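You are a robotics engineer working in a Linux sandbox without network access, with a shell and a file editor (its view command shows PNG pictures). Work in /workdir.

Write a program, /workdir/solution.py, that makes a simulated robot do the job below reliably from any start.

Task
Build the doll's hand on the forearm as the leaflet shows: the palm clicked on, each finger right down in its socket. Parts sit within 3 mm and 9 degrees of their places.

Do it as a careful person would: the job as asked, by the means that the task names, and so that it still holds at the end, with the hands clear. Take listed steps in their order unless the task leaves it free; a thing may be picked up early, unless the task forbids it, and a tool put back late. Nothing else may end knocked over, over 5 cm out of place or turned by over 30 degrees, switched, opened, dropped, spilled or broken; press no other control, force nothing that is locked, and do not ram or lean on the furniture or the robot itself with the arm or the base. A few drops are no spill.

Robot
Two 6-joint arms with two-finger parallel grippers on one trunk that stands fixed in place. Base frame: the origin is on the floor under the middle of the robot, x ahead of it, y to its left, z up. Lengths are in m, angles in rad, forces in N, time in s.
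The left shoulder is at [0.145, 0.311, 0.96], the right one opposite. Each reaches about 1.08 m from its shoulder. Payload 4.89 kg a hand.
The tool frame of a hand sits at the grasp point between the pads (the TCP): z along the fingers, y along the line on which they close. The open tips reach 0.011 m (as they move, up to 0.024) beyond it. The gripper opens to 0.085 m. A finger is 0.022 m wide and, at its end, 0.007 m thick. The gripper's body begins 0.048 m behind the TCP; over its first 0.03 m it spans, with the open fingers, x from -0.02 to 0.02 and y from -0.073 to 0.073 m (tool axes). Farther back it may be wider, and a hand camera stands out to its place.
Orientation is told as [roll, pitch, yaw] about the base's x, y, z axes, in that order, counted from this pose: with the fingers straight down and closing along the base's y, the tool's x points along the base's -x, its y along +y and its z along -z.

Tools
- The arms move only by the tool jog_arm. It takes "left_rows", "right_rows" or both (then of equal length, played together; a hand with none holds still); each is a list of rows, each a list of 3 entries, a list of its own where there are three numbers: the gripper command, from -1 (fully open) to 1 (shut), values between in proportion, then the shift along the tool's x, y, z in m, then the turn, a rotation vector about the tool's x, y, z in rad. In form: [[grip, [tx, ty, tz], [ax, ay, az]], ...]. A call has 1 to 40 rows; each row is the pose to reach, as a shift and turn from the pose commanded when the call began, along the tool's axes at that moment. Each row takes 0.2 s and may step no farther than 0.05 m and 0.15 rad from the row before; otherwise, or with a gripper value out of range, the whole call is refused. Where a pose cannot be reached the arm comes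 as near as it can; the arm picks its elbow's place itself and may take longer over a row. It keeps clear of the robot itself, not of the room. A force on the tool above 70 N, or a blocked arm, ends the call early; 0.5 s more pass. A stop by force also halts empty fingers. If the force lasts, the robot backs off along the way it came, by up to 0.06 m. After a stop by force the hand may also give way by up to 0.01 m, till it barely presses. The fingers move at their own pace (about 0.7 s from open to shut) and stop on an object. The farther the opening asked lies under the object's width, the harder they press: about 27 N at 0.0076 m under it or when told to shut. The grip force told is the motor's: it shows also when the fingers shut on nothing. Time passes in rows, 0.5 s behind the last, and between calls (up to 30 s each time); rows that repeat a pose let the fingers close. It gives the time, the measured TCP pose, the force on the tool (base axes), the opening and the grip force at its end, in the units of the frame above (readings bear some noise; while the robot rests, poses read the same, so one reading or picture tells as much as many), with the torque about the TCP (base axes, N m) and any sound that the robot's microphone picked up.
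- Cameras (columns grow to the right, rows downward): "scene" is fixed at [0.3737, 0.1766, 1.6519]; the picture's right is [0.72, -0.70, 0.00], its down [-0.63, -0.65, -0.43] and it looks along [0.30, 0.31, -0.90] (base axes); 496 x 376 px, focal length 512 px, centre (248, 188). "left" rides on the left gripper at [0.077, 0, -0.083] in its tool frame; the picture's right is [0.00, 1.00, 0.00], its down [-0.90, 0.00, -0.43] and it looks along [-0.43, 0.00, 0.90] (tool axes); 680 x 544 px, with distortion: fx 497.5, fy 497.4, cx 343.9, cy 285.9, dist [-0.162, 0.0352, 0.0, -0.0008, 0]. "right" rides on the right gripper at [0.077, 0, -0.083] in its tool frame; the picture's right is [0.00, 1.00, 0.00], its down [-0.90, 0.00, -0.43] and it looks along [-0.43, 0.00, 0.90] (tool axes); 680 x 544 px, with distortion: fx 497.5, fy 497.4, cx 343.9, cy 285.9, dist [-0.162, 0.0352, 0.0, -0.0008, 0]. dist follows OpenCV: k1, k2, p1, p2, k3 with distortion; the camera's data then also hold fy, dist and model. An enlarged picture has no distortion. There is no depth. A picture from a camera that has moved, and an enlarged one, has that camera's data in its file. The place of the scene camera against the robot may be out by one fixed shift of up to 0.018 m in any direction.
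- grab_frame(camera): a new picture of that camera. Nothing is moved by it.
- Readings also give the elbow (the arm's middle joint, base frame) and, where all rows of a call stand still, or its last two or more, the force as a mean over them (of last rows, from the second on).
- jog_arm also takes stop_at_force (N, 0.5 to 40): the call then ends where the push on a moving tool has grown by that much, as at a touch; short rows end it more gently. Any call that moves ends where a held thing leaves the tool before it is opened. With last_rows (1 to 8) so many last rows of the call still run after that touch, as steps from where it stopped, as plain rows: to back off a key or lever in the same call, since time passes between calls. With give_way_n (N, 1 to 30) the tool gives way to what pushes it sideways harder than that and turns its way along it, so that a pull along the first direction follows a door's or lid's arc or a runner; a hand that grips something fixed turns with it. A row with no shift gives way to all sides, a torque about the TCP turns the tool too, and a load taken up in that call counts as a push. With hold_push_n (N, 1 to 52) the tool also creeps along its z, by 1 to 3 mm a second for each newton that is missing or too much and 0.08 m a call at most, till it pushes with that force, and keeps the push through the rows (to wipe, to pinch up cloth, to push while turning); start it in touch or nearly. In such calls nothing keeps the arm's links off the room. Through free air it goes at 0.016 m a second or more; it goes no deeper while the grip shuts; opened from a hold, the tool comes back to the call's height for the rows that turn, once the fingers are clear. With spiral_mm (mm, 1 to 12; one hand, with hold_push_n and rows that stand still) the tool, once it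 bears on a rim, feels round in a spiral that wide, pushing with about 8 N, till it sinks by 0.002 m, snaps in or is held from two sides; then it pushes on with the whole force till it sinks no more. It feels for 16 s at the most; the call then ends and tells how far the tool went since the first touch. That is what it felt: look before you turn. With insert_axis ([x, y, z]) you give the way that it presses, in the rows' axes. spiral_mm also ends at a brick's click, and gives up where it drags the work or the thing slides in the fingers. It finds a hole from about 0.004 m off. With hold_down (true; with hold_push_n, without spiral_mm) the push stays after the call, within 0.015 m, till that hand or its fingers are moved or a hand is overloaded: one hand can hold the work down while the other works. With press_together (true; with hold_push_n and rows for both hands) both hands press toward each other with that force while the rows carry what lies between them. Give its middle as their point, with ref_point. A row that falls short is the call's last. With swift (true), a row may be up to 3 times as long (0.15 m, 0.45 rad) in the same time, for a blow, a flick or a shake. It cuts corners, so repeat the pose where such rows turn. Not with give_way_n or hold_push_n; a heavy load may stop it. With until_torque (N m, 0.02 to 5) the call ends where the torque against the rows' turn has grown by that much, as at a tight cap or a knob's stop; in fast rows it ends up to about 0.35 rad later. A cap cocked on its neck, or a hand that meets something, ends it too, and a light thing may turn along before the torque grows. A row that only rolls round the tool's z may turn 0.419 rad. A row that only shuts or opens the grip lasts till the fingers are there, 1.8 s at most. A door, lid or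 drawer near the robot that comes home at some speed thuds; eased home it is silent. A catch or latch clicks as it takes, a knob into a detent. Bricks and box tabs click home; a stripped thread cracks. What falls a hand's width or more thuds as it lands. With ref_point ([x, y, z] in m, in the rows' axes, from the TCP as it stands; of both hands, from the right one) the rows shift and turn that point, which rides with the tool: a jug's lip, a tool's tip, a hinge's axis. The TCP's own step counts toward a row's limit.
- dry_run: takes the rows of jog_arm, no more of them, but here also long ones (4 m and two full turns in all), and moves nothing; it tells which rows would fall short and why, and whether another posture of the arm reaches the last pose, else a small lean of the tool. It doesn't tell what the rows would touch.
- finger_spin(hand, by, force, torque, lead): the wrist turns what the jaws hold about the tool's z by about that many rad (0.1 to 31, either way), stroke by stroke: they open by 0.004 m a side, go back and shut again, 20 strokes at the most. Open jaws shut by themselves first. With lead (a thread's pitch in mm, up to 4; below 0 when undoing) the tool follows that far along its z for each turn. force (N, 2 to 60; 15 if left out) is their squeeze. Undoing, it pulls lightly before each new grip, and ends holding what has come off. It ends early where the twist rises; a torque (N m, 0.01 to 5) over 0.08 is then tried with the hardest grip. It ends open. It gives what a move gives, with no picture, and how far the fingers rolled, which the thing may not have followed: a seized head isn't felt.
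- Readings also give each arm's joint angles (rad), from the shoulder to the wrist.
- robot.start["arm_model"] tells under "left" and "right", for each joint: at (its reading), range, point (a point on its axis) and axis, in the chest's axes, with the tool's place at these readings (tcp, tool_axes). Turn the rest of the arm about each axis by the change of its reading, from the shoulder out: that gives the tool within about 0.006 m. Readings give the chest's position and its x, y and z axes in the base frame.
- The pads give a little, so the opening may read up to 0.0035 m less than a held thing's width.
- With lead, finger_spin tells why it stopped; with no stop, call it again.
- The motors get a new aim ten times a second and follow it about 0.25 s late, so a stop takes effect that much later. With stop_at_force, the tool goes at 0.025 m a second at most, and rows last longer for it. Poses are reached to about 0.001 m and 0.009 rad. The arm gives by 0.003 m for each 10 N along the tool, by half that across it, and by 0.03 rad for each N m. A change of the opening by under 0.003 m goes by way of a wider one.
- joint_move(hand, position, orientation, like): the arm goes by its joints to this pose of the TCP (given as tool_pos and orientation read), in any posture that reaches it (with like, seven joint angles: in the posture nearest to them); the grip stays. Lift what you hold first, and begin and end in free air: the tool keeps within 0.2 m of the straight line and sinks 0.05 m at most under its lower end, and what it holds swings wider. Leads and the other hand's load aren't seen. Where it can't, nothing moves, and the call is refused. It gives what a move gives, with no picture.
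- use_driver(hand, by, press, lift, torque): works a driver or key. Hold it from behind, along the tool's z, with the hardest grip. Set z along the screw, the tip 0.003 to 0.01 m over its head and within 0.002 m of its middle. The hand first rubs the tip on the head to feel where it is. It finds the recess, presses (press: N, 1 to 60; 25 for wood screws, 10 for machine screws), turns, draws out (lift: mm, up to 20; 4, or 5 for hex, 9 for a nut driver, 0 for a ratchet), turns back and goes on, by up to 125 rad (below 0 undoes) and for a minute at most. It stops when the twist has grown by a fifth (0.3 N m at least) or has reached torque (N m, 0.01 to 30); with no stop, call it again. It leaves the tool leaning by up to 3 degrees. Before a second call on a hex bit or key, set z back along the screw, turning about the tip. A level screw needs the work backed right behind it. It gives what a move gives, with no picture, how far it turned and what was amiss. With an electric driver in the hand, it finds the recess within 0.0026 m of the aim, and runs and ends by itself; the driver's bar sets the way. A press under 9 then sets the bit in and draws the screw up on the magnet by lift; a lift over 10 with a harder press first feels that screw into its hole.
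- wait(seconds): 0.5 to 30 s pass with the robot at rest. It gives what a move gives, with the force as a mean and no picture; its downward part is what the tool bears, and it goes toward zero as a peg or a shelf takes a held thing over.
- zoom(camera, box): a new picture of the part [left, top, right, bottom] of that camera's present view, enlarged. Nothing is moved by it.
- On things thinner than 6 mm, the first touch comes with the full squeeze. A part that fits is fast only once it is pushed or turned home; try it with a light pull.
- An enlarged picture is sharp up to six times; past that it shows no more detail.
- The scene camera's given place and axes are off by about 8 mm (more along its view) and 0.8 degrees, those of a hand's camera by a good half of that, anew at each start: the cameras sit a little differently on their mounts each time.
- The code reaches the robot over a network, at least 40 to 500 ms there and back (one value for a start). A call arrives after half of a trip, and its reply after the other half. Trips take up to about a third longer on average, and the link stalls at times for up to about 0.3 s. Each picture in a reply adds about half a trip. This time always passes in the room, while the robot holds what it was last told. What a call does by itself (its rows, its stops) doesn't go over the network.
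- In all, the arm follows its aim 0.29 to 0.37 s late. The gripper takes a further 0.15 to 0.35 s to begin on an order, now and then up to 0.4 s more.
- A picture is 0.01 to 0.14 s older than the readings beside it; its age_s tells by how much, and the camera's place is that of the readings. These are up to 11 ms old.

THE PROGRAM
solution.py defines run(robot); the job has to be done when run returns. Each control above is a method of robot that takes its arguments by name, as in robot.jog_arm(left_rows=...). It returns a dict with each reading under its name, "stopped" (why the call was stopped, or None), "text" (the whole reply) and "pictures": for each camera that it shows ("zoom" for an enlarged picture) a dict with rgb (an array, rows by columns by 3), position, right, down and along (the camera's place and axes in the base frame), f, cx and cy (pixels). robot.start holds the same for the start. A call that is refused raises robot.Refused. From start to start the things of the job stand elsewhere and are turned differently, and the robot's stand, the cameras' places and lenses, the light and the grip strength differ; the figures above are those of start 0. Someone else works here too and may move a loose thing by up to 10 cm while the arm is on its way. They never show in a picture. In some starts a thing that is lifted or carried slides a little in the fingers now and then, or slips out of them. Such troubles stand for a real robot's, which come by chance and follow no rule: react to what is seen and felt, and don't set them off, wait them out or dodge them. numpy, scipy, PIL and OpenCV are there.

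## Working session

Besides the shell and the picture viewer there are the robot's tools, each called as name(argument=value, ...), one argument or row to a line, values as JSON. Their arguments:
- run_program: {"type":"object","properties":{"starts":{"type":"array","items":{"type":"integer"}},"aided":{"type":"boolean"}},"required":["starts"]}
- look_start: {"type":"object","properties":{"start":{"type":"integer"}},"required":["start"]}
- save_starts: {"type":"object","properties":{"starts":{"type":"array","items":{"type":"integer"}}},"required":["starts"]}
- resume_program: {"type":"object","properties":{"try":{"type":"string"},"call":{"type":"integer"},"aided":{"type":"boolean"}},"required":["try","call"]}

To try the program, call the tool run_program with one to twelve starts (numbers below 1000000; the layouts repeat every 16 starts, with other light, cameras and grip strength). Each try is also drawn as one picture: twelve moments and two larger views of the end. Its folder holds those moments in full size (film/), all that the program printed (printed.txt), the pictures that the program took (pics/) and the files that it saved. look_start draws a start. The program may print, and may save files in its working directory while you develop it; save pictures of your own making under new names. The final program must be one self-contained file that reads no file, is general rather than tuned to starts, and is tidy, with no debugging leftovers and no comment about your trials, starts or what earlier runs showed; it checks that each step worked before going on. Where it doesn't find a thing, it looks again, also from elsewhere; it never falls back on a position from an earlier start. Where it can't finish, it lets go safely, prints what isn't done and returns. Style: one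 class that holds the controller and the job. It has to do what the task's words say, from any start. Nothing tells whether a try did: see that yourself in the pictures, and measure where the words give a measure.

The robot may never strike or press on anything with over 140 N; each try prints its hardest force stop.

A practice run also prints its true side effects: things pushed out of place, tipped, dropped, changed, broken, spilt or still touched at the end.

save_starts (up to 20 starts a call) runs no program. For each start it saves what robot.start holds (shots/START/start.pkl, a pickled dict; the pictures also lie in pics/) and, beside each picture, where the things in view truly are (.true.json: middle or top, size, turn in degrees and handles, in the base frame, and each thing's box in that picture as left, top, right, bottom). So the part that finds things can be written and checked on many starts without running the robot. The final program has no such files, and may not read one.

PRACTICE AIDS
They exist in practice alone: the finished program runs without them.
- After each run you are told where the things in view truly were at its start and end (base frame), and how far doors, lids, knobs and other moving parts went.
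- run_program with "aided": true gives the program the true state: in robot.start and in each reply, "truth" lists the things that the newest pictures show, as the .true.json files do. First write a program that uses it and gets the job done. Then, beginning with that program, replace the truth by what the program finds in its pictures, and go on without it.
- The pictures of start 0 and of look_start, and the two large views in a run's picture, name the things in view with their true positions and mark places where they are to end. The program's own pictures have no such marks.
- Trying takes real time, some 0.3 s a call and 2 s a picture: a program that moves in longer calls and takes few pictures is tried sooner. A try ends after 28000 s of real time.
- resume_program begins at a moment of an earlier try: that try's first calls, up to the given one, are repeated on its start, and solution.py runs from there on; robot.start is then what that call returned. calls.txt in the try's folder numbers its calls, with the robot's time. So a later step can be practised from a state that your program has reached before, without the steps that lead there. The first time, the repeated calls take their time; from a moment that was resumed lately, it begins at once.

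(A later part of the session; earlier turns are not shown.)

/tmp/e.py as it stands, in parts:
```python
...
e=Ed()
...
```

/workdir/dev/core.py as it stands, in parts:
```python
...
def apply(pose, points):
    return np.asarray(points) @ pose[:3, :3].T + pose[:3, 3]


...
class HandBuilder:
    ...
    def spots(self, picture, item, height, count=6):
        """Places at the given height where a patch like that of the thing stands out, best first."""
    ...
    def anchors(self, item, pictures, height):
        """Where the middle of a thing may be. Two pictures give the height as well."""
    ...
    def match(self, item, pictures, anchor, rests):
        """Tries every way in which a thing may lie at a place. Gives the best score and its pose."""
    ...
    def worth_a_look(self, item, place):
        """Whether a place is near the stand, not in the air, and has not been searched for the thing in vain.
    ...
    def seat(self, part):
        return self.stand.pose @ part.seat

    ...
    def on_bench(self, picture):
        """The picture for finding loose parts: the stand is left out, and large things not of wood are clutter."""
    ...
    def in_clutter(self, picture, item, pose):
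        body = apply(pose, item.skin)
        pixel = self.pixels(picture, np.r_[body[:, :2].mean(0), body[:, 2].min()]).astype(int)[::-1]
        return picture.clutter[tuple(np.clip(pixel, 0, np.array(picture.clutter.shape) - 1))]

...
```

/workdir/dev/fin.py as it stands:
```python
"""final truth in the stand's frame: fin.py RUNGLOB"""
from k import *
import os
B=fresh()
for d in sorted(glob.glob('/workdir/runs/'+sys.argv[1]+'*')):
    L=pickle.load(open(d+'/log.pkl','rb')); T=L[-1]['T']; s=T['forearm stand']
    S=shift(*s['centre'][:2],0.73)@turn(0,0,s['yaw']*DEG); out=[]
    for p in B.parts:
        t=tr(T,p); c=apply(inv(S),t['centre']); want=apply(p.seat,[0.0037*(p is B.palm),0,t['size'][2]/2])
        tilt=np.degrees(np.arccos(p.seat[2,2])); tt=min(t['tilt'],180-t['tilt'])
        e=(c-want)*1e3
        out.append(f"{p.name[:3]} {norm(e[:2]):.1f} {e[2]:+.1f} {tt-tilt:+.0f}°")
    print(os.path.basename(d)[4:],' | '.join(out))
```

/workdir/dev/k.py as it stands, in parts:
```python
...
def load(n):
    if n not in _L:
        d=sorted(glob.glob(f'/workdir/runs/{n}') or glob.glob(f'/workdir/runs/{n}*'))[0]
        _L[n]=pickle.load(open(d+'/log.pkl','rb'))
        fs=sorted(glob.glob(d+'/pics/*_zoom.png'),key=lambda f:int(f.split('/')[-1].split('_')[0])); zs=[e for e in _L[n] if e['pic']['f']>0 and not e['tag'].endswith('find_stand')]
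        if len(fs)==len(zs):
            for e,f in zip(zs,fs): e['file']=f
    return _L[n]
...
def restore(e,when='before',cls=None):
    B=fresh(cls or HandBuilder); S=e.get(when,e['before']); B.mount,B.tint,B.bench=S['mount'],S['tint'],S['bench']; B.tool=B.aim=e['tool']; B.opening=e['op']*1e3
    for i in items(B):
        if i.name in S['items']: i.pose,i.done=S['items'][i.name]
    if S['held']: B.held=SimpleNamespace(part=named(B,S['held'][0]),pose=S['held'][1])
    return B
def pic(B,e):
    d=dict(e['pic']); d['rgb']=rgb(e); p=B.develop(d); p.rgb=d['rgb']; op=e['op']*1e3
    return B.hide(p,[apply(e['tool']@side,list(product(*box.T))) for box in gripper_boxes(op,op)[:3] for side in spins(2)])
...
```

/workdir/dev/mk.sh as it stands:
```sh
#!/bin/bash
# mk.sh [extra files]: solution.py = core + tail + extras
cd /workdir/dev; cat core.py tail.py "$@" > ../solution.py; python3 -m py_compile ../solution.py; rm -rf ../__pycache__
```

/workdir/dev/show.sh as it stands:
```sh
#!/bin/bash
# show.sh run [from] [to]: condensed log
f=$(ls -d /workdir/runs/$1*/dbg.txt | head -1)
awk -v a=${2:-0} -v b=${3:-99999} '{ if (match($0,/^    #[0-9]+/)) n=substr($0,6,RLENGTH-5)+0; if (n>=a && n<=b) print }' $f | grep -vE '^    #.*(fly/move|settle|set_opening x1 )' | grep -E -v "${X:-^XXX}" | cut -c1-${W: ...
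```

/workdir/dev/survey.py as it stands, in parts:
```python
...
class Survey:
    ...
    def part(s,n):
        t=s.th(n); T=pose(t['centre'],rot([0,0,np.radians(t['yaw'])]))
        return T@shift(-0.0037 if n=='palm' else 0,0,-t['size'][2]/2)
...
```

run_program(
  starts=[96,97,99,100,101,102,103,104,105,107,108,110],
  aided=true,
)

```text
start 96: the program ran to its end; ended at 570 s after 235 calls; force stops 0; side effects: none; picture: runs/035_start96/film.png
truly, at the start (base frame, m): forearm stand middle [0.681, 0.385, 0.783], turned -113.0 degrees; lace cuff middle [0.563, 0.218, 0.74], turned -9.0 degrees; purple-tipped finger middle [0.638, 0.519, 0.761], turned -98.0 degrees; pink-tipped finger middle [0.632, 0.471, 0.758], turned -98.0 degrees; red-tipped thumb middle [0.68, 0.489, 0.757], turned -98.0 degrees; yellow-tipped finger middle [0.728, 0.506, 0.764], turned -98.0 degrees; green-tipped finger middle [0.721, 0.458, 0.762], turned -98.0 degrees; gold ring middle [0.79, 0.181, 0.734], turned 141.0 degrees; doll palm middle [0.6, 0.283, 0.762], turned -69.0 degrees; small parts board middle [0.643, 0.252, 0.74], turned -99.0 degrees; finger rack middle [0.68, 0.489, 0.74], turned -98.0 degrees
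truly, at the end (base frame, m): forearm stand middle [0.681, 0.385, 0.783], turned -113.0 degrees; lace cuff middle [0.682, 0.385, 0.809], turned -52.0 degrees; purple-tipped finger middle [0.673, 0.365, 0.878], turned -66.0 degrees; pink-tipped finger middle [0.69, 0.406, 0.871], turned -65.0 degrees; red-tipped thumb middle [0.668, 0.353, 0.852], turned -91.0 degrees; yellow-tipped finger middle [0.679, 0.379, 0.885], turned -57.0 degrees; green-tipped finger middle [0.684, 0.392, 0.88], turned -39.0 degrees; gold ring middle [0.679, 0.379, 0.874], turned -150.0 degrees; doll palm middle [0.679, 0.381, 0.846], turned -113.0 degrees; small parts board middle [0.643, 0.252, 0.74], turned -99.0 degrees; finger rack middle [0.68, 0.488, 0.74], turned -98.0 degrees; hand leaflet middle [0.974, 0.375, 0.863], turned -102.0 degrees
The hand is built.
calls 235 pictures 63 t 570 cpu 56

start 97: the program ran to its end; ended at 513 s after 231 calls; force stops 0; side effects: none; picture: runs/035_start97/film.png
truly, at the start (base frame, m): forearm stand middle [0.621, 0.335, 0.783], turned -123.0 degrees; lace cuff middle [0.611, 0.238, 0.743], turned -104.0 degrees; purple-tipped finger middle [0.605, 0.487, 0.761], turned -99.0 degrees; pink-tipped finger middle [0.598, 0.439, 0.758], turned -99.0 degrees; red-tipped thumb middle [0.646, 0.456, 0.757], turned -99.0 degrees; yellow-tipped finger middle [0.694, 0.473, 0.764], turned -99.0 degrees; green-tipped finger middle [0.687, 0.425, 0.762], turned -99.0 degrees; gold ring middle [0.538, 0.167, 0.734], turned -43.0 degrees; doll palm middle [0.664, 0.17, 0.754], turned 159.0 degrees; finger rack middle [0.646, 0.456, 0.74], turned -99.0 degrees; small parts board middle [0.614, 0.237, 0.74], turned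 -104.0 degrees; closed laptop middle [0.726, 0.711, 0.738], turned -9.0 degrees
truly, at the end (base frame, m): forearm stand middle [0.621, 0.336, 0.783], turned -123.0 degrees; lace cuff middle [0.62, 0.336, 0.809], turned -71.0 degrees; purple-tipped finger middle [0.609, 0.318, 0.878], turned -77.0 degrees; pink-tipped finger middle [0.634, 0.355, 0.871], turned -75.0 degrees; red-tipped thumb middle [0.602, 0.307, 0.852], turned -75.0 degrees; yellow-tipped finger middle [0.617, 0.33, 0.885], turned -71.0 degrees; green-tipped finger middle [0.625, 0.343, 0.88], turned -67.0 degrees; gold ring middle [0.618, 0.33, 0.873], turned 23.0 degrees; doll palm middle [0.619, 0.332, 0.846], turned -123.0 degrees; small parts board middle [0.614, 0.237, 0.74], turned -104.0 degrees; finger rack middle [0.647, 0.455, 0.74], turned -99.0 degrees; hand leaflet middle [0.95, 0.364, 0.863], turned -105.0 degrees
The hand is built.
calls 231 pictures 61 t 513 cpu 46

start 99: the program ran to its end; ended at 645 s after 266 calls; force stops 0; side effects: none; picture: runs/035_start99/film.png
truly, at the start (base frame, m): forearm stand middle [0.627, 0.423, 0.783], turned -100.0 degrees; lace cuff middle [0.604, 0.288, 0.743], turned -99.0 degrees; purple-tipped finger middle [0.605, 0.557, 0.761], turned -99.0 degrees; red-tipped thumb middle [0.646, 0.527, 0.757], turned -99.0 degrees; yellow-tipped finger middle [0.694, 0.543, 0.764], turned -99.0 degrees; green-tipped finger middle [0.687, 0.496, 0.762], turned -99.0 degrees; gold ring middle [0.639, 0.245, 0.742], turned 66.0 degrees; doll palm middle [0.698, 0.229, 0.754], turned 3.0 degrees; finger rack middle [0.646, 0.527, 0.74], turned -99.0 degrees; small parts board middle [0.608, 0.288, 0.74], turned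 -99.0 degrees; closed laptop middle [0.726, 0.782, 0.738], turned -9.0 degrees; photo printer middle [0.756, 0.876, 0.783], turned -9.0 degrees
truly, at the end (base frame, m): forearm stand middle [0.627, 0.423, 0.783], turned -100.0 degrees; lace cuff middle [0.628, 0.422, 0.809], turned -79.0 degrees; purple-tipped finger middle [0.624, 0.401, 0.878], turned -58.0 degrees; pink-tipped finger middle [0.631, 0.445, 0.871], turned -22.0 degrees; red-tipped thumb middle [0.622, 0.389, 0.852], turned -44.0 degrees; yellow-tipped finger middle [0.627, 0.416, 0.885], turned -67.0 degrees; green-tipped finger middle [0.629, 0.431, 0.88], turned -47.0 degrees; gold ring middle [0.627, 0.415, 0.874], turned 140.0 degrees; doll palm middle [0.627, 0.419, 0.846], turned -100.0 degrees; small parts board middle [0.608, 0.288, 0.74], turned -99.0 degrees; finger rack middle [0.646, 0.527, 0.74], turned -99.0 degrees; hand leaflet middle [0.933, 0.393, 0.863], turned -98.0 degrees
The hand is built.
calls 266 pictures 69 t 645 cpu 56

start 100: the program ran to its end; ended at 515 s after 231 calls; force stops 0; side effects: none; picture: runs/035_start100/film.png
truly, at the start (base frame, m): forearm stand middle [0.663, 0.391, 0.783], turned -121.0 degrees; lace cuff middle [0.653, 0.266, 0.743], turned -101.0 degrees; purple-tipped finger middle [0.632, 0.517, 0.761], turned -87.0 degrees; pink-tipped finger middle [0.635, 0.469, 0.758], turned -87.0 degrees; red-tipped thumb middle [0.679, 0.496, 0.757], turned -87.0 degrees; yellow-tipped finger middle [0.722, 0.523, 0.764], turned -87.0 degrees; green-tipped finger middle [0.725, 0.475, 0.762], turned -87.0 degrees; gold ring middle [0.789, 0.203, 0.734], turned -48.0 degrees; doll palm middle [0.711, 0.251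, 0.762], turned -101.0 degrees; small parts board middle [0.657, 0.265, 0.74], turned -101.0 degrees
truly, at the end (base frame, m): forearm stand middle [0.663, 0.391, 0.783], turned -121.0 degrees; lace cuff middle [0.662, 0.391, 0.809], turned -86.0 degrees; purple-tipped finger middle [0.652, 0.373, 0.878], turned -63.0 degrees; pink-tipped finger middle [0.675, 0.411, 0.872], turned -40.0 degrees; red-tipped thumb middle [0.646, 0.362, 0.852], turned -65.0 degrees; yellow-tipped finger middle [0.66, 0.386, 0.885], turned -67.0 degrees; green-tipped finger middle [0.667, 0.398, 0.88], turned -63.0 degrees; gold ring middle [0.66, 0.386, 0.873], turned 9.0 degrees; doll palm middle [0.661, 0.387, 0.846], turned -121.0 degrees; finger rack middle [0.679, 0.495, 0.74], turned -87.0 degrees; small parts board middle [0.655, 0.266, 0.74], turned -101.0 degrees; hand leaflet middle [0.993, 0.39, 0.863], turned -107.0 degrees
The hand is built.
calls 231 pictures 61 t 515 cpu 53

start 101: the program ran to its end; ended at 556 s after 243 calls; force stops 0; side effects: none; picture: runs/035_start101/film.png
truly, at the start (base frame, m): forearm stand middle [0.634, 0.415, 0.783], turned -107.0 degrees; lace cuff middle [0.585, 0.293, 0.743], turned 162.0 degrees; purple-tipped finger middle [0.605, 0.557, 0.761], turned -99.0 degrees; pink-tipped finger middle [0.598, 0.51, 0.758], turned -99.0 degrees; red-tipped thumb middle [0.646, 0.527, 0.757], turned -99.0 degrees; yellow-tipped finger middle [0.694, 0.543, 0.764], turned -99.0 degrees; green-tipped finger middle [0.687, 0.496, 0.762], turned -99.0 degrees; gold ring middle [0.683, 0.212, 0.734], turned -165.0 degrees; doll palm middle [0.737, 0.245, 0.754], turned 155.0 degrees; finger rack middle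 [0.646, 0.527, 0.74], turned -99.0 degrees; small parts board middle [0.607, 0.296, 0.74], turned -86.0 degrees; closed laptop middle [0.726, 0.782, 0.738], turned -9.0 degrees
truly, at the end (base frame, m): forearm stand middle [0.69, 0.402, 0.783], turned -113.0 degrees; lace cuff middle [0.689, 0.402, 0.809], turned 173.0 degrees; purple-tipped finger middle [0.681, 0.381, 0.878], turned -74.0 degrees; pink-tipped finger middle [0.699, 0.423, 0.871], turned -66.0 degrees; red-tipped thumb middle [0.676, 0.371, 0.852], turned -58.0 degrees; yellow-tipped finger middle [0.688, 0.396, 0.885], turned -66.0 degrees; green-tipped finger middle [0.693, 0.41, 0.879], turned -89.0 degrees; gold ring middle [0.688, 0.397, 0.874], turned -94.0 degrees; doll palm middle [0.688, 0.398, 0.846], turned -113.0 degrees; small parts board middle [0.607, 0.296, 0.74], turned -86.0 degrees; finger rack middle [0.646, 0.526, 0.74], turned -99.0 degrees; hand leaflet middle [0.966, 0.406, 0.863], turned -96.0 degrees
#10 setback: the stand has moved
The hand is built.
calls 243 pictures 68 t 556 cpu 47

start 102: the program ran to its end; ended at 661 s after 267 calls; force stops 0; side effects: none; picture: runs/035_start102/film.png
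truly, at the start (base frame, m): forearm stand middle [0.656, 0.37, 0.783], turned -78.0 degrees; lace cuff middle [0.604, 0.211, 0.741], turned 114.0 degrees; purple-tipped finger middle [0.647, 0.523, 0.761], turned -107.0 degrees; pink-tipped finger middle [0.633, 0.477, 0.758], turned -107.0 degrees; red-tipped thumb middle [0.683, 0.486, 0.757], turned -107.0 degrees; yellow-tipped finger middle [0.733, 0.496, 0.764], turned -107.0 degrees; green-tipped finger middle [0.719, 0.45, 0.762], turned -107.0 degrees; gold ring middle [0.659, 0.193, 0.734], turned 120.0 degrees; doll palm middle [0.698, 0.24, 0.762], turned -99.0 degrees; finger rack middle [0.683, 0.486, 0.74], turned -107.0 degrees; small parts board middle [0.643, 0.252, 0.74], turned -99.0 degrees
truly, at the end (base frame, m): forearm stand middle [0.656, 0.371, 0.783], turned -78.0 degrees; lace cuff middle [0.656, 0.37, 0.809], turned -136.0 degrees; purple-tipped finger middle [0.661, 0.35, 0.878], turned -43.0 degrees; pink-tipped finger middle [0.651, 0.392, 0.872], turned -57.0 degrees; red-tipped thumb middle [0.663, 0.338, 0.852], turned -94.0 degrees; yellow-tipped finger middle [0.658, 0.364, 0.885], turned -47.0 degrees; green-tipped finger middle [0.654, 0.379, 0.879], turned -19.0 degrees; gold ring middle [0.658, 0.364, 0.874], turned -47.0 degrees; doll palm middle [0.657, 0.367, 0.846], turned -78.0 degrees; small parts board middle [0.643, 0.253, 0.74], turned -99.0 degrees; finger rack middle [0.683, 0.486, 0.74], turned -108.0 degrees; hand leaflet middle [0.945, 0.372, 0.863], turned -115.0 degrees
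The hand is built.
calls 267 pictures 69 t 661 cpu 59

start 103: the program ran to its end; ended at 520 s after 229 calls; force stops 0; side effects: none; picture: runs/035_start103/film.png
truly, at the start (base frame, m): forearm stand middle [0.598, 0.382, 0.783], turned -98.0 degrees; lace cuff middle [0.757, 0.202, 0.735], turned 60.0 degrees; purple-tipped finger middle [0.608, 0.561, 0.761], turned -97.0 degrees; pink-tipped finger middle [0.602, 0.513, 0.758], turned -97.0 degrees; red-tipped thumb middle [0.65, 0.532, 0.757], turned -97.0 degrees; yellow-tipped finger middle [0.697, 0.55, 0.764], turned -97.0 degrees; green-tipped finger middle [0.692, 0.502, 0.762], turned -97.0 degrees; gold ring middle [0.527, 0.329, 0.738], turned 14.0 degrees; doll palm middle [0.663, 0.275, 0.762], turned -99.0 degrees; finger rack middle [0.65, 0.532, 0.74], turned -97.0 degrees; small parts board middle [0.608, 0.288, 0.74], turned -99.0 degrees
truly, at the end (base frame, m): forearm stand middle [0.598, 0.382, 0.783], turned -98.0 degrees; lace cuff middle [0.599, 0.381, 0.809], turned 78.0 degrees; purple-tipped finger middle [0.595, 0.361, 0.878], turned -60.0 degrees; pink-tipped finger middle [0.601, 0.404, 0.871], turned -50.0 degrees; red-tipped thumb middle [0.593, 0.348, 0.852], turned -64.0 degrees; yellow-tipped finger middle [0.597, 0.376, 0.885], turned -54.0 degrees; green-tipped finger middle [0.599, 0.39, 0.88], turned -46.0 degrees; gold ring middle [0.597, 0.375, 0.873], turned 97.0 degrees; doll palm middle [0.598, 0.378, 0.846], turned -98.0 degrees; small parts board middle [0.608, 0.288, 0.74], turned -99.0 degrees; finger rack middle [0.651, 0.532, 0.74], turned -97.0 degrees; hand leaflet middle [0.943, 0.406, 0.863], turned -98.0 degrees
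The hand is built.
calls 229 pictures 61 t 520 cpu 49

start 104: the program ran to its end; ended at 748 s after 303 calls; force stops 0; side effects: none; picture: runs/035_start104/film.png
truly, at the start (base frame, m): forearm stand middle [0.604, 0.39, 0.783], turned -124.0 degrees; lace cuff middle [0.567, 0.238, 0.739], turned 14.0 degrees; purple-tipped finger middle [0.605, 0.557, 0.761], turned -99.0 degrees; pink-tipped finger middle [0.598, 0.51, 0.758], turned -99.0 degrees; red-tipped thumb middle [0.646, 0.527, 0.757], turned -99.0 degrees; yellow-tipped finger middle [0.694, 0.543, 0.764], turned -99.0 degrees; green-tipped finger middle [0.687, 0.496, 0.762], turned -99.0 degrees; gold ring middle [0.593, 0.291, 0.742], turned -28.0 degrees; doll palm middle [0.659, 0.274, 0.762], turned -101.0 degrees; finger rack middle [0.646, 0.527, 0.74], turned -99.0 degrees; small parts board middle [0.605, 0.289, 0.74], turned -101.0 degrees; closed laptop middle [0.726, 0.782, 0.738], turned -9.0 degrees
truly, at the end (base frame, m): forearm stand middle [0.605, 0.39, 0.783], turned -124.0 degrees; lace cuff middle [0.604, 0.39, 0.809], turned 112.0 degrees; purple-tipped finger middle [0.593, 0.372, 0.878], turned -95.0 degrees; pink-tipped finger middle [0.617, 0.409, 0.871], turned -76.0 degrees; red-tipped thumb middle [0.586, 0.362, 0.852], turned -68.0 degrees; yellow-tipped finger middle [0.601, 0.384, 0.885], turned -81.0 degrees; green-tipped finger middle [0.609, 0.397, 0.879], turned -63.0 degrees; gold ring middle [0.601, 0.384, 0.873], turned 56.0 degrees; doll palm middle [0.602, 0.386, 0.846], turned -124.0 degrees; small parts board middle [0.605, 0.289, 0.74], turned -101.0 degrees; finger rack middle [0.647, 0.526, 0.74], turned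 -99.0 degrees; hand leaflet middle [0.93, 0.418, 0.863], turned -108.0 degrees
The hand is built.
calls 303 pictures 77 t 748 cpu 59

start 105: the program ran to its end; ended at 590 s after 248 calls; force stops 0; side effects: none; picture: runs/035_start105/film.png
truly, at the start (base frame, m): forearm stand middle [0.656, 0.389, 0.783], turned -98.0 degrees; lace cuff middle [0.606, 0.262, 0.743], turned 103.0 degrees; purple-tipped finger middle [0.662, 0.523, 0.761], turned -93.0 degrees; pink-tipped finger middle [0.659, 0.475, 0.758], turned -93.0 degrees; red-tipped thumb middle [0.705, 0.496, 0.757], turned -93.0 degrees; yellow-tipped finger middle [0.752, 0.518, 0.764], turned -93.0 degrees; green-tipped finger middle [0.749, 0.47, 0.762], turned -93.0 degrees; gold ring middle [0.798, 0.171, 0.734], turned -70.0 degrees; doll palm middle [0.678, 0.205, 0.762], turned -110.0 degrees; finger rack middle [0.705, 0.496, 0.74], turned -93.0 degrees; small parts board middle [0.643, 0.252, 0.74], turned -99.0 degrees; closed laptop middle [0.762, 0.746, 0.738], turned -9.0 degrees
truly, at the end (base frame, m): forearm stand middle [0.656, 0.39, 0.783], turned -98.0 degrees; lace cuff middle [0.655, 0.389, 0.809], turned 118.0 degrees; purple-tipped finger middle [0.652, 0.369, 0.878], turned -43.0 degrees; pink-tipped finger middle [0.659, 0.412, 0.871], turned -51.0 degrees; red-tipped thumb middle [0.651, 0.356, 0.852], turned -61.0 degrees; yellow-tipped finger middle [0.655, 0.384, 0.885], turned -45.0 degrees; green-tipped finger middle [0.657, 0.398, 0.879], turned -31.0 degrees; gold ring middle [0.655, 0.383, 0.873], turned 25.0 degrees; doll palm middle [0.655, 0.386, 0.846], turned -99.0 degrees; small parts board middle [0.643, 0.252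, 0.74], turned -99.0 degrees; finger rack middle [0.705, 0.497, 0.74], turned -94.0 degrees; hand leaflet middle [0.997, 0.377, 0.863], turned -108.0 degrees
The hand is built.
calls 248 pictures 65 t 590 cpu 50

start 107: the program ran to its end; ended at 600 s after 250 calls; force stops 0; side effects: none; picture: runs/035_start107/film.png
truly, at the start (base frame, m): forearm stand middle [0.825, 0.206, 0.783], turned -162.0 degrees; lace cuff middle [0.717, 0.071, 0.74], turned -175.0 degrees; purple-tipped finger middle [0.934, 0.316, 0.761], turned -146.0 degrees; pink-tipped finger middle [0.894, 0.289, 0.758], turned -146.0 degrees; red-tipped thumb middle [0.939, 0.265, 0.757], turned -146.0 degrees; yellow-tipped finger middle [0.984, 0.242, 0.764], turned -146.0 degrees; green-tipped finger middle [0.945, 0.215, 0.762], turned -146.0 degrees; gold ring middle [0.66, 0.122, 0.734], turned -22.0 degrees; doll palm middle [0.787, -0.021, 0.754], turned 49.0 degrees; small parts board middle [0.753, 0.112, 0.74], turned -133.0 degrees; finger rack middle [0.939, 0.265, 0.74], turned -146.0 degrees
truly, at the end (base frame, m): forearm stand middle [0.825, 0.206, 0.783], turned -162.0 degrees; lace cuff middle [0.824, 0.207, 0.809], turned 114.0 degrees; purple-tipped finger middle [0.804, 0.2, 0.878], turned -147.0 degrees; pink-tipped finger middle [0.846, 0.214, 0.872], turned -134.0 degrees; red-tipped thumb middle [0.793, 0.196, 0.852], turned 118.0 degrees; yellow-tipped finger middle [0.819, 0.205, 0.885], turned -113.0 degrees; green-tipped finger middle [0.833, 0.209, 0.879], turned -102.0 degrees; gold ring middle [0.819, 0.205, 0.873], turned -17.0 degrees; doll palm middle [0.821, 0.205, 0.846], turned -162.0 degrees; small parts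 board middle [0.753, 0.112, 0.74], turned -133.0 degrees; finger rack middle [0.939, 0.265, 0.74], turned -146.0 degrees; hand leaflet middle [1.087, -0.022, 0.863], turned -151.0 degrees
The hand is built.
calls 250 pictures 65 t 600 cpu 46

start 108: the program ran to its end; ended at 695 s after 283 calls; force stops 0; side effects: none; picture: runs/035_start108/film.png
truly, at the start (base frame, m): forearm stand middle [0.627, 0.337, 0.783], turned -99.0 degrees; lace cuff middle [0.63, 0.211, 0.743], turned -106.0 degrees; purple-tipped finger middle [0.608, 0.493, 0.761], turned -97.0 degrees; pink-tipped finger middle [0.601, 0.445, 0.758], turned -97.0 degrees; red-tipped thumb middle [0.649, 0.463, 0.757], turned -97.0 degrees; yellow-tipped finger middle [0.697, 0.481, 0.764], turned -97.0 degrees; green-tipped finger middle [0.691, 0.434, 0.762], turned -97.0 degrees; gold ring middle [0.55, 0.199, 0.742], turned -169.0 degrees; doll palm middle [0.686, 0.19, 0.762], turned -106.0 degrees; small parts board middle [0.634, 0.209, 0.74], turned -106.0 degrees
truly, at the end (base frame, m): forearm stand middle [0.627, 0.337, 0.783], turned -99.0 degrees; purple-tipped finger middle [0.623, 0.315, 0.878], turned -29.0 degrees; pink-tipped finger middle [0.631, 0.36, 0.872], turned -39.0 degrees; red-tipped thumb middle [0.622, 0.304, 0.852], turned -43.0 degrees; yellow-tipped finger middle [0.626, 0.332, 0.885], turned -62.0 degrees; green-tipped finger middle [0.629, 0.346, 0.88], turned -38.0 degrees; gold ring middle [0.626, 0.331, 0.873], turned -73.0 degrees; doll palm middle [0.627, 0.333, 0.846], turned -99.0 degrees; small parts board middle [0.634, 0.21, 0.74], turned -106.0 degrees; finger rack middle [0.648, 0.463, 0.74], turned -98.0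 degrees; hand leaflet middle [0.952, 0.328, 0.863], turned -90.0 degrees
The hand is built.
calls 283 pictures 73 t 695 cpu 52

start 110: the program ran to its end; ended at 533 s after 230 calls; force stops 0; side effects: none; picture: runs/035_start110/film.png
truly, at the start (base frame, m): forearm stand middle [0.657, 0.376, 0.783], turned -110.0 degrees; lace cuff middle [0.77, 0.185, 0.735], turned -126.0 degrees; purple-tipped finger middle [0.66, 0.517, 0.761], turned -104.0 degrees; pink-tipped finger middle [0.649, 0.471, 0.758], turned -104.0 degrees; red-tipped thumb middle [0.698, 0.483, 0.757], turned -104.0 degrees; yellow-tipped finger middle [0.748, 0.496, 0.764], turned -104.0 degrees; green-tipped finger middle [0.736, 0.449, 0.762], turned -104.0 degrees; gold ring middle [0.573, 0.344, 0.734], turned 142.0 degrees; doll palm middle [0.677, 0.185, 0.754], turned -61.0 degrees; small parts board middle [0.643, 0.252, 0.74], turned -99.0 degrees
truly, at the end (base frame, m): forearm stand middle [0.657, 0.376, 0.783], turned -110.0 degrees; lace cuff middle [0.657, 0.376, 0.809], turned -113.0 degrees; purple-tipped finger middle [0.65, 0.356, 0.878], turned -75.0 degrees; pink-tipped finger middle [0.665, 0.397, 0.871], turned -62.0 degrees; red-tipped thumb middle [0.645, 0.344, 0.852], turned -70.0 degrees; yellow-tipped finger middle [0.655, 0.37, 0.885], turned -63.0 degrees; green-tipped finger middle [0.66, 0.383, 0.88], turned -61.0 degrees; gold ring middle [0.655, 0.37, 0.873], turned -161.0 degrees; doll palm middle [0.656, 0.372, 0.846], turned -110.0 degrees; small parts board middle [0.643, 0.252, 0.74], turned -99.0 degrees; finger rack middle [0.698, 0.484, 0.74], turned -104.0 degrees; hand leaflet middle [0.997, 0.354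, 0.863], turned -97.0 degrees
The hand is built.
calls 230 pictures 61 t 533 cpu 42
```

```bash
cd /workdir/dev; python3 fin.py 035; for d in ../runs/035*; do echo -n "${d##*_}: "; grep -hE "ring_lean \[" $d/dbg.txt | sed -E 's/ +ring_lean \[[0-9.]+s\] ([0-9.]+) (\[[^]]*\]) true ([0-9]+) finger ([0-9]+).*/\1(\3,\4)/' | tr '\n' ' '; echo; done; W=170 X='TEXT' ./show.sh 035_start101 1 14; grep -E "^    #([1-9]|10) " ../runs/035_start101/dbg.txt | grep move | cut -c1-190
```

```text
start100 cuf 1.0 +0.4 +0° | pal 0.8 +0.3 +0° | pin 2.0 +0.8 +5° | red 1.5 -0.1 +5° | gre 0.3 +1.0 -0° | yel 0.4 +0.9 -0° | pur 0.3 +0.4 +0° | rin 0.4 -0.6 +1°
start101 cuf 1.0 +0.4 +0° | pal 0.8 +0.3 +0° | pin 1.5 -0.2 +5° | red 2.0 -0.1 +5° | gre 0.4 +0.0 -0° | yel 0.5 +0.9 +1° | pur 2.0 +0.4 +5° | rin 0.8 +0.4 +4°
start102 cuf 1.0 +0.4 +0° | pal 0.4 +0.3 +0° | pin 0.6 +0.8 +3° | red 1.6 -0.1 +5° | gre 0.3 +0.0 -0° | yel 1.1 +0.9 -0° | pur 0.9 +0.4 +0° | rin 1.2 +0.4 +5°
start103 cuf 1.4 +0.4 +0° | pal 0.6 +0.3 +0° | pin 0.9 -0.2 +5° | red 2.2 -0.1 +5° | gre 0.3 +1.0 -0° | yel 0.2 +0.9 -0° | pur 0.4 +0.4 +0° | rin 0.9 -0.6 +2°
start104 cuf 1.0 +0.4 +0° | pal 1.3 +0.3 +0° | pin 1.3 -0.2 +5° | red 1.7 -0.1 +5° | gre 0.7 +0.0 -0° | yel 0.9 +0.9 -0° | pur 0.8 +0.4 +0° | rin 1.0 -0.6 +4°
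start105 cuf 1.4 +0.4 +0° | pal 0.6 +0.3 +0° | pin 0.9 -0.2 +5° | red 2.2 -0.1 +5° | gre 0.3 +0.0 -0° | yel 0.2 +0.9 -0° | pur 1.2 +0.4 +0° | rin 0.9 -0.6 +2°
start107 cuf 1.4 +0.4 +0° | pal 0.5 +0.3 +0° | pin 1.6 +0.8 +5° | red 1.4 -0.1 +5° | gre 0.4 +0.0 -0° | yel 0.9 +0.9 -0° | pur 1.3 +0.4 +0° | rin 0.9 -0.6 +3°
start108 cuf 1.0 +0.4 +0° | pal 0.7 +0.3 +0° | pin 2.1 +0.8 +5° | red 1.2 -0.1 +5° | gre 1.0 +1.0 -0° | yel 1.2 +0.9 -0° | pur 1.6 +0.4 +5° | rin 0.1 -0.6 +1°
start110 cuf 0.0 +0.4 +0° | pal 0.6 +0.3 +0° | pin 1.2 -0.2 +5° | red 2.0 -0.1 +5° | gre 0.8 +1.0 -0° | yel 0.2 +0.9 -0° | pur 0.4 +0.4 +0° | rin 0.2 -0.6 -0°
start96 cuf 1.0 +0.4 +0° | pal 0.8 +0.3 +0° | pin 1.5 -0.2 +5° | red 2.4 -0.1 +5° | gre 0.7 +1.0 -0° | yel 0.5 +0.9 -0° | pur 0.8 +0.4 +0° | rin 0.5 +0.4 +2°
start97 cuf 1.0 +0.4 +0° | pal 0.9 +0.3 +0° | pin 1.8 -0.2 +5° | red 2.5 -0.1 +5° | gre 0.5 +1.0 -0° | yel 0.9 +0.9 -0° | pur 0.8 +0.4 +0° | rin 0.9 -0.6 -0°
start99 cuf 1.4 +0.4 +0° | pal 0.7 +0.3 +0° | pin 1.1 -0.2 +5° | red 2.4 -0.1 +5° | gre 0.6 +1.0 -0° | yel 1.4 +0.9 +2° | pur 1.6 +0.4 +0° | rin 2.2 +0.4 +2°
start100: 2.9(1,0) 
start101: 4.5(4,1) 
start102: 8.3(9,1) 6.8(7,5) 3.8(5,0) 
start103: 1.4(2,0) 
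start104: 9.4(9,3) 6.3(7,0) 8.0(8,3) 6.8(7,0) 1.9(4,0) 
start105: 7.5(8,0) 0.6(2,0) 
start107: 6.8(5,0) 4.5(3,0) 
start108: 6.9(6,0) 8.9(8,0) 6.5(5,0) 3.2(1,0) 
start110: 2.6(0,0) 
start96: 2.7(2,0) 
start97: 2.7(0,0) 
start99: 6.4(7,1) 7.9(8,2) 1.5(2,2) 
    #1 t=4 jog_arm 
    #2 t=4 PIC[0] get_bearings/find_stand
    #4 t=7 PIC[1] get_bearings/find_stand/look_twice
    #6 t=9 PIC[2] get_bearings/find_stand/look_twice
  find_stand [0.5s] ('[ -1.1   0.9 -10.1] tilt 0 yaw 72 (true 0 -107 age 0)', (np.float64(0.08499999999999999), np.float64(0.08499999999999999)))
    #8 t=12 PIC[3] get_bearings/calibrate
    #10 t=17 PIC[4] get_bearings/calibrate
  SETBACK the stand has moved
    #11 t=17 PIC[5] get_bearings/find_stand
    #13 t=22 PIC[6] get_bearings/find_stand/look_twice
    #3 t=7 find_stand/look_twice/fly/move x10 at [ 527.7  449.2 1106.7] rpy [ 0.  5. 20.] err [-0.9 -0.3 -0.1] [-3. -3. -1.] F [-0.4, -0.1, 0.0] op 0.0851   
    #5 t=9 find_stand/look_twice/fly/move x7 at [ 553.6  305.3 1106.7] rpy [0. 5. 3.] err [ 0.9 -1.7  0.1] [ 1. -2. -4.] F [1.1, 0.1, -1.0] op 0.0851   
    #7 t=12 calibrate/fly/move x9 at [652.6 421.3 939.9] rpy [-0. 20. 12.] err [ 0.3  1.  -0.7] [1. 3. 9.] F [-0.6, -0.1, 0.2] op 0.0851   
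    #9 t=17 calibrate/fly/move x17 at [647.4 397.4 898.6] rpy [ -0.  20. -56.] err [0.7 1.8 1. ] [4. 1. 1.] F [-0.7, -0.4, -0.2] op 0.0851   
```

```bash
cd /workdir/dev; cp core.py core_035.py; cat x_drop.py; ./mk.sh x_drop.py; du -sh ../runs
```

```text
DROPS = {'cuff', 'palm', 'pink finger', 'red finger', 'green finger', 'yellow finger', 'purple finger', 'ring'}
MAXCALLS = 800


def drop_lift(s):
    HandBuilder.lift(s)
    part = s.held.part
    if part.name in DROPS and not RESUME_DONE(s, part):
        DROPS.discard(part.name)
        rng = np.random.default_rng(int(abs(s.robot.start['left_tool_pos'][0]) * 1e5 + s.robot.start['pictures']['left']['f'] * 100) + s.robot.n)
        top = apply(s.stand.pose, [0, 0, 0.1])
        roll = s.posture(s.aim)[0][3]
        heading = s.posture(s.stand.pose @ DOWN)[0][0]
        target = s.view(top + apply(turn(0, 0, heading + 0.8), [0.05, 0, 0]), 0.2, 0.42, 0.8)
        here = s.aloft(s.aim)
        s.move(here)
        pose = s.aloft(next(s.between(here, target, [rng.uniform(0.3, 1)])))
        s.move(pose)
        s.grip, s.held = 1 - 2 * (s.held.grip.width + 10) / 85, None
        s.jog([s.aim] * 4)
        s.grip, part.pose, part.last_seen = -1.0, None, s.tool[:3, 3]
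        raise Setback(f'DROP the {part.name}')


RESUME_DONE = lambda s, part: False
Dev.lift = drop_lift


def drop_attempt(s, step, *a):
    try:
        step(*a)
        return True
    except (Setback, s.robot.Refused) as e:
        dbg('  SETBACK', e)
        s.notes.append(' '.join(w for w in str(e).split() if w not in ('the', 'is', 'finger', 'there') and w not in s.now.split())[:22])
        return False


Dev.attempt = drop_attempt


def MAIN(B):
    B.notes = []
    B.park_right_arm()
    B.get_bearings()
    for part in list(B.parts):
        if part.done or part is B.ring and not B.fingers[3].done:
            continue
        B.notes, n0 = [], B.robot.n
        try:
            for k in range(8):
                if not B.attempt(B.build, part):
                    B.attempt(B.recover)
                elif part.done:
                    B.failed_grasps = []
                    break
                else:
                    B.notes.append('.')
        except GiveUp as e:
            B.notes.append('LOST')
        t = B.truth(part)
        print(f"{part.name.split()[0]} #{n0} {'ok' if part.done else 'FAIL %s t%d' % ([round(c * 1e3) for c in t['centre']], t['tilt'])}", '|'.join(n for n in B.notes if n != 'DROP'), end='; ')
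        if not part.done:
            B.failed_grasps = []
            if part is B.palm:
                break
            B.parts.remove(part)
            part.pose = None
    print([p.name for p in B.parts if not p.done])
4.9G	../runs
```

run_program(
  starts=[113,115,118,121,123,126],
  aided=true,
)

```text
start 113: the program ran to its end; ended at 1648 s after 674 calls; force stops 0; side effects: none; picture: runs/036_start113/film.png
truly, at the start (base frame, m): forearm stand middle [0.621, 0.335, 0.783], turned -123.0 degrees; lace cuff middle [0.611, 0.238, 0.743], turned -104.0 degrees; purple-tipped finger middle [0.605, 0.487, 0.761], turned -99.0 degrees; pink-tipped finger middle [0.598, 0.439, 0.758], turned -99.0 degrees; red-tipped thumb middle [0.646, 0.456, 0.757], turned -99.0 degrees; yellow-tipped finger middle [0.694, 0.473, 0.764], turned -99.0 degrees; green-tipped finger middle [0.687, 0.425, 0.762], turned -99.0 degrees; gold ring middle [0.538, 0.167, 0.734], turned -43.0 degrees; doll palm middle [0.664, 0.17, 0.754], turned 159.0 degrees; finger rack middle [0.646, 0.456, 0.74], turned -99.0 degrees; small parts board middle [0.614, 0.237, 0.74], turned -104.0 degrees; closed laptop middle [0.726, 0.711, 0.738], turned -9.0 degrees
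truly, at the end (base frame, m): forearm stand middle [0.653, 0.322, 0.783], turned -119.0 degrees; lace cuff middle [0.654, 0.322, 0.809], turned -47.0 degrees; purple-tipped finger middle [0.643, 0.304, 0.878], turned 169.0 degrees; pink-tipped finger middle [0.664, 0.343, 0.872], turned 138.0 degrees; red-tipped thumb middle [0.637, 0.293, 0.852], turned 82.0 degrees; yellow-tipped finger middle [0.65, 0.317, 0.885], turned 163.0 degrees; green-tipped finger middle [0.657, 0.33, 0.88], turned -19.0 degrees; gold ring middle [0.65, 0.316, 0.874], turned 16.0 degrees; doll palm middle [0.651, 0.319, 0.846], turned -119.0 degrees; small parts board middle [0.614, 0.235, 0.74], turned -105.0 degrees; finger rack middle [0.655, 0.491, 0.74], turned -100.0 degrees; hand leaflet middle [0.95, 0.364, 0.863], turned -105.0 degrees
cuff #18 ok ; palm #66 ok .|.|.; pink #168 ok .|something in way|.|.|.; red #319 ok .|.; green #404 ok ; yellow #453 ok ; purple #502 ok .; ring #569 ok ; []
calls 674 pictures 163 t 1648 cpu 183

start 115: the program ran to its end; ended at 1883 s after 800 calls; force stops 0; side effects: hd jewel is still touched; picture: runs/036_start115/film.png
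truly, at the start (base frame, m): forearm stand middle [0.627, 0.423, 0.783], turned -100.0 degrees; lace cuff middle [0.604, 0.288, 0.743], turned -99.0 degrees; purple-tipped finger middle [0.605, 0.557, 0.761], turned -99.0 degrees; pink-tipped finger middle [0.598, 0.51, 0.758], turned -99.0 degrees; red-tipped thumb middle [0.646, 0.527, 0.757], turned -99.0 degrees; yellow-tipped finger middle [0.694, 0.543, 0.764], turned -99.0 degrees; green-tipped finger middle [0.687, 0.496, 0.762], turned -99.0 degrees; gold ring middle [0.639, 0.245, 0.742], turned 66.0 degrees; doll palm middle [0.698, 0.229, 0.754], turned 3.0 degrees; finger rack middle [0.646, 0.527, 0.74], turned -99.0 degrees; small parts board middle [0.608, 0.288, 0.74], turned -99.0 degrees
truly, at the end (base frame, m): forearm stand middle [0.638, 0.459, 0.783], turned -92.0 degrees; lace cuff middle [0.639, 0.458, 0.809], turned -138.0 degrees; purple-tipped finger middle [0.638, 0.438, 0.878], turned -7.0 degrees; pink-tipped finger middle [0.639, 0.482, 0.872], turned 134.0 degrees; red-tipped thumb middle [0.638, 0.425, 0.852], turned -69.0 degrees; yellow-tipped finger middle [0.638, 0.453, 0.885], turned 153.0 degrees; green-tipped finger middle [0.639, 0.468, 0.879], turned -169.0 degrees; gold ring middle [0.658, 0.487, 0.944], turned 137.0 degrees; doll palm middle [0.638, 0.455, 0.846], turned -91.0 degrees; finger rack middle [0.657, 0.56, 0.74], turned -99.0 degrees; small parts board middle [0.608, 0.288, 0.74], turned -99.0 degrees; hand leaflet middle [0.933, 0.393, 0.863], turned -98.0 degrees; closed laptop middle [0.726, 0.782, 0.738], turned -9.0 degrees; photo printer middle [0.756, 0.876, 0.783], turned -9.0 degrees
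cuff #18 ok ; palm #66 ok .|.; pink #152 ok .; red #222 FAIL [611, 354, 852] t47 .|.|.|LOST; green #443 ok .|.; yellow #542 ok .; purple #608 ok .|.|.; File "solution.py", line 271, in jog
    reply = self.robot.jog_arm(left_rows=rows, **options)
  File "solution.py", line 1433, in call
    raise RuntimeError('call budget')
RuntimeError: call budget

calls 800 pictures 238 t 1882 cpu 260

start 118: the program ran to its end; ended at 1952 s after 719 calls; force stops 0; side effects: none; picture: runs/036_start118/film.png
truly, at the start (base frame, m): forearm stand middle [0.656, 0.371, 0.783], turned -78.0 degrees; lace cuff middle [0.604, 0.211, 0.741], turned 114.0 degrees; purple-tipped finger middle [0.647, 0.523, 0.761], turned -107.0 degrees; pink-tipped finger middle [0.633, 0.477, 0.758], turned -107.0 degrees; red-tipped thumb middle [0.683, 0.487, 0.757], turned -107.0 degrees; yellow-tipped finger middle [0.733, 0.496, 0.764], turned -107.0 degrees; green-tipped finger middle [0.719, 0.45, 0.762], turned -107.0 degrees; gold ring middle [0.659, 0.194, 0.734], turned 120.0 degrees; doll palm middle [0.698, 0.24, 0.762], turned -99.0 degrees; finger rack middle [0.683, 0.487, 0.74], turned -107.0 degrees; small parts board middle [0.643, 0.253, 0.74], turned -99.0 degrees; closed laptop middle [0.762, 0.747, 0.738], turned -9.0 degrees
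truly, at the end (base frame, m): forearm stand middle [0.685, 0.352, 0.783], turned -84.0 degrees; lace cuff middle [0.685, 0.352, 0.809], turned 163.0 degrees; purple-tipped finger middle [0.687, 0.331, 0.878], turned -130.0 degrees; pink-tipped finger middle [0.683, 0.375, 0.871], turned 143.0 degrees; red-tipped thumb middle [0.688, 0.318, 0.852], turned 73.0 degrees; yellow-tipped finger middle [0.615, 0.347, 0.734], turned -88.0 degrees; green-tipped finger middle [0.684, 0.361, 0.879], turned -10.0 degrees; gold ring middle [0.659, 0.194, 0.734], turned 120.0 degrees; doll palm middle [0.685, 0.348, 0.846], turned -85.0 degrees; small parts board middle [0.639, 0.256, 0.74], turned -99.0 degrees; finger rack middle [0.694, 0.521, 0.74], turned -107.0 degrees; hand leaflet middle [0.961, 0.35, 0.863], turned -109.0 degrees
cuff #18 ok ; palm #66 ok .|.|slipped out|.; pink #203 ok .|.|.; red #306 ok ; green #354 ok .|.; yellow #444 FAIL [686, 349, 890] t10 .|.|.|LOST; purple #671 ok ; ['ring']
calls 719 pictures 214 t 1951 cpu 268

start 121: the program ran to its end; ended at 1468 s after 564 calls; force stops 0; side effects: none; picture: runs/036_start121/film.png
truly, at the start (base frame, m): forearm stand middle [0.656, 0.389, 0.783], turned -98.0 degrees; lace cuff middle [0.606, 0.262, 0.743], turned 103.0 degrees; purple-tipped finger middle [0.662, 0.523, 0.761], turned -93.0 degrees; pink-tipped finger middle [0.659, 0.475, 0.758], turned -93.0 degrees; red-tipped thumb middle [0.705, 0.496, 0.757], turned -93.0 degrees; yellow-tipped finger middle [0.752, 0.518, 0.764], turned -93.0 degrees; green-tipped finger middle [0.749, 0.47, 0.762], turned -93.0 degrees; gold ring middle [0.798, 0.171, 0.734], turned -70.0 degrees; doll palm middle [0.678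, 0.205, 0.762], turned -110.0 degrees; small parts board middle [0.643, 0.252, 0.74], turned -99.0 degrees; finger rack middle [0.705, 0.496, 0.74], turned -93.0 degrees
truly, at the end (base frame, m): forearm stand middle [0.647, 0.423, 0.783], turned -93.0 degrees; lace cuff middle [0.648, 0.423, 0.809], turned 141.0 degrees; purple-tipped finger middle [0.646, 0.402, 0.878], turned 78.0 degrees; pink-tipped finger middle [0.649, 0.446, 0.871], turned -110.0 degrees; red-tipped thumb middle [0.645, 0.389, 0.852], turned -150.0 degrees; yellow-tipped finger middle [0.647, 0.417, 0.885], turned 12.0 degrees; green-tipped finger middle [0.648, 0.432, 0.88], turned -148.0 degrees; gold ring middle [0.647, 0.417, 0.874], turned -7.0 degrees; doll palm middle [0.647, 0.419, 0.846], turned -93.0 degrees; small parts board middle [0.643, 0.252, 0.74], turned -99.0 degrees; finger rack middle [0.706, 0.532, 0.74], turned -94.0 degrees; hand leaflet middle [0.997, 0.377, 0.863], turned -108.0 degrees
cuff #18 ok ; palm #66 ok .|.; pink #148 ok .|.; red #228 ok .; green #296 ok .|.; yellow #378 ok ; purple #427 ok .; ring #496 ok .; []
calls 564 pictures 138 t 1468 cpu 150

start 123: the program ran to its end; ended at 1790 s after 688 calls; force stops 0; side effects: none; picture: runs/036_start123/film.png
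truly, at the start (base frame, m): forearm stand middle [0.825, 0.206, 0.783], turned -162.0 degrees; lace cuff middle [0.717, 0.071, 0.74], turned -175.0 degrees; purple-tipped finger middle [0.934, 0.316, 0.761], turned -146.0 degrees; pink-tipped finger middle [0.894, 0.289, 0.758], turned -146.0 degrees; red-tipped thumb middle [0.939, 0.265, 0.757], turned -146.0 degrees; yellow-tipped finger middle [0.984, 0.242, 0.764], turned -146.0 degrees; green-tipped finger middle [0.945, 0.215, 0.762], turned -146.0 degrees; gold ring middle [0.66, 0.122, 0.734], turned -22.0 degrees; doll palm middle [0.787, -0.021, 0.754], turned 49.0 degrees; small parts board middle [0.753, 0.112, 0.74], turned -133.0 degrees
truly, at the end (base frame, m): forearm stand middle [0.854, 0.223, 0.783], turned -161.0 degrees; lace cuff middle [0.855, 0.223, 0.809], turned -69.0 degrees; purple-tipped finger middle [0.834, 0.217, 0.878], turned 109.0 degrees; pink-tipped finger middle [0.876, 0.231, 0.872], turned -57.0 degrees; red-tipped thumb middle [0.822, 0.213, 0.852], turned 98.0 degrees; yellow-tipped finger middle [0.848, 0.222, 0.885], turned -179.0 degrees; green-tipped finger middle [0.863, 0.226, 0.879], turned 10.0 degrees; gold ring middle [0.848, 0.221, 0.873], turned 9.0 degrees; doll palm middle [0.851, 0.222, 0.846], turned -161.0 degrees; finger rack middle [0.941, 0.305, 0.74], turned -146.0 degrees; small parts board middle [0.754, 0.111, 0.74], turned -133.0 degrees; hand leaflet middle [1.087, -0.022, 0.863], turned -151.0 degrees; closed laptop middle [1.167, 0.389, 0.738], turned -54.0 degrees
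cuff #18 ok gripper missed; palm #88 ok .|.|.; pink #190 ok .|.; red #270 ok .; green #340 ok .|.|.; yellow #442 ok .; purple #516 ok gripper missed|.|.; ring #618 ok ; []
calls 688 pictures 167 t 1790 cpu 180

start 126: the program ran to its end; ended at 1603 s after 632 calls; force stops 0; side effects: none; picture: runs/036_start126/film.png
truly, at the start (base frame, m): forearm stand middle [0.657, 0.376, 0.783], turned -110.0 degrees; lace cuff middle [0.77, 0.185, 0.735], turned -126.0 degrees; purple-tipped finger middle [0.66, 0.517, 0.761], turned -104.0 degrees; pink-tipped finger middle [0.649, 0.471, 0.758], turned -104.0 degrees; red-tipped thumb middle [0.698, 0.483, 0.757], turned -104.0 degrees; yellow-tipped finger middle [0.748, 0.496, 0.764], turned -104.0 degrees; green-tipped finger middle [0.736, 0.449, 0.762], turned -104.0 degrees; gold ring middle [0.573, 0.344, 0.734], turned 142.0 degrees; doll palm middle [0.677, 0.185, 0.754], turned -61.0 degrees; small parts board middle [0.643, 0.252, 0.74], turned -99.0 degrees
truly, at the end (base frame, m): forearm stand middle [0.691, 0.386, 0.783], turned -107.0 degrees; lace cuff middle [0.691, 0.387, 0.809], turned -78.0 degrees; purple-tipped finger middle [0.685, 0.366, 0.878], turned 172.0 degrees; pink-tipped finger middle [0.698, 0.408, 0.872], turned -111.0 degrees; red-tipped thumb middle [0.681, 0.354, 0.852], turned -164.0 degrees; yellow-tipped finger middle [0.689, 0.38, 0.885], turned -109.0 degrees; green-tipped finger middle [0.694, 0.395, 0.879], turned 163.0 degrees; gold ring middle [0.69, 0.38, 0.873], turned -119.0 degrees; doll palm middle [0.69, 0.382, 0.846], turned -108.0 degrees; small parts board middle [0.643, 0.252, 0.74], turned -99.0 degrees; finger rack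 middle [0.707, 0.519, 0.74], turned -104.0 degrees; hand leaflet middle [0.997, 0.354, 0.863], turned -97.0 degrees
cuff #18 ok ; palm #66 ok .|not where it was|.|.; pink #185 ok ; red #234 ok ; green #286 ok .|.; yellow #373 ok .|does not go in|.; purple #515 ok ; ring #564 ok .; []
calls 632 pictures 158 t 1603 cpu 188
```

```bash
cd /workdir/dev; for a in "036_start115 red" "036_start118 yellow"; do set -- $a; f=../runs/$1/dbg.txt; awk -v p="===== $2" 'index($0,p){on=1} /^=====/&&!index($0,p){on=0} on' $f | grep -E -A0 "PIC.*check|push_home \[|track_held|$2 finger: done|SETBACK|^  plan| q \[" | grep -v "PIC.*locate" | tail -14 | cut -c1-210; echo; done
```

```text
--
  track_held [0.1s] q [0.77, 0.77, 0.34] in hand [-14.8  -0.1  42. ] moved [-0.6 -0.1 -2.2] [ 0. -0.  0.] vs truth [ 2.4 -0.6  2.8] tilt 44 yaw 162 (true 44 -96 age 0)
--
  track_held [0.1s] q [0.66, 0.67, 0.38] in hand [-14.8  -0.2  42.5] moved [-0.7 -0.1 -1.8] [ 0. -0.  0.] vs truth [-0.3 -1.1  2.2] tilt 42 yaw 173 (true 41 -75 age 0)
--
  push_home [0.0s] True at [0.1 0.1 2.7] 
--
    #305 t=752 PIC[76] build/build/place/check
--
        red finger: done False offset [1.4 0.3 5.1] [0.1 0.2 0.7] tilt 46 yaw -98 (true 47 -76 age 0) q [0.8, 0.74, 0.74, 0.85, 0.85, 0.42, 0.85, 0.85, 0.39]
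--
    #307 t=754 PIC[77] build/build/check
--
        red finger: done False offset [1.4 0.3 5. ] [-0.3  0.1  0.7] tilt 46 yaw -98 (true 47 -76 age 0) q [0.39, 0.74, 0.74, 0.86, 0.85, 0.44, 0.86, 0.86, 0.38]

--
  track_held [0.0s] q [0.69, 0.69, 0.69] in hand [15.2  0.1 62.6] moved [0.2 0.1 0.2] [-0.  0. -0.] vs truth [-0.3 -2.   1.5] tilt 31 yaw 81 (true 27 -147 age 0)
--
  track_held [0.1s] q [0.42, 0.42, 0.22] in hand [15.2 -0.  62.6] moved [ 0.2 -0.   0.2] [-0.  0.  0.] vs truth [-0.7 -2.   0.4] tilt 0 yaw 67 (true 5 -158 age 0)
--
  push_home [0.0s] True at [3.3 1.9 4.6] 
--
    #525 t=1445 PIC[128] build/build/place/check
--
        green finger: done True offset [-0.3  0.4  2. ] [ 0.1 -0.9  0.5] tilt 11 yaw -84 (true 10 -10 age 0) q [0.64, 0.64, 0.64, 0.69, 0.69, 0.37, 0.34, 0.27, 0.19]
--
    #527 t=1448 PIC[129] build/build/check
--
        green finger: done True offset [-0.2  0.5  1.9] [ 0.2 -1.   0.5] tilt 11 yaw -84 (true 10 -10 age 0) q [0.64, 0.64, 0.58, 0.66, 0.66, 0.35, 0.32, 0.3, 0.1]
```

```bash
cd /workdir/dev; python3 k.py 036_start115:77-79 036_start118:128,130,131 3 460; python3 - <<'E'
from k import *
L=load('036_start115'); print([(e['n'],e['tag'].split('/')[-1]) for e in L[77:81]])
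B=restore(L[78]); P=[B.on_bench(pic(B,e)) for e in L[78:80]]; part=B.fingers[1]; near=apply(part.pose,part.middle)
print('near',near*1e3)
for p in P: print([ (s*1e3).round() for s in B.spots(p,part,B.bench+part.middle[2])])
for a in B.anchors(part,P,B.bench+part.middle[2]): 
    s,pose=B.match(part,P,a,part.rests+[(B.seat(part),10)]); print(a*1e3,B.worth_a_look(part,a),s,pose is not None and [B.in_clutter(p,part,pose) for p in P], part.false_leads)
E
```

```text
[(307, 'check'), (309, 'look_twice'), (311, 'look_twice'), (313, 'locate')]
near [608.73 344.15 862.38]
[]
[]
```

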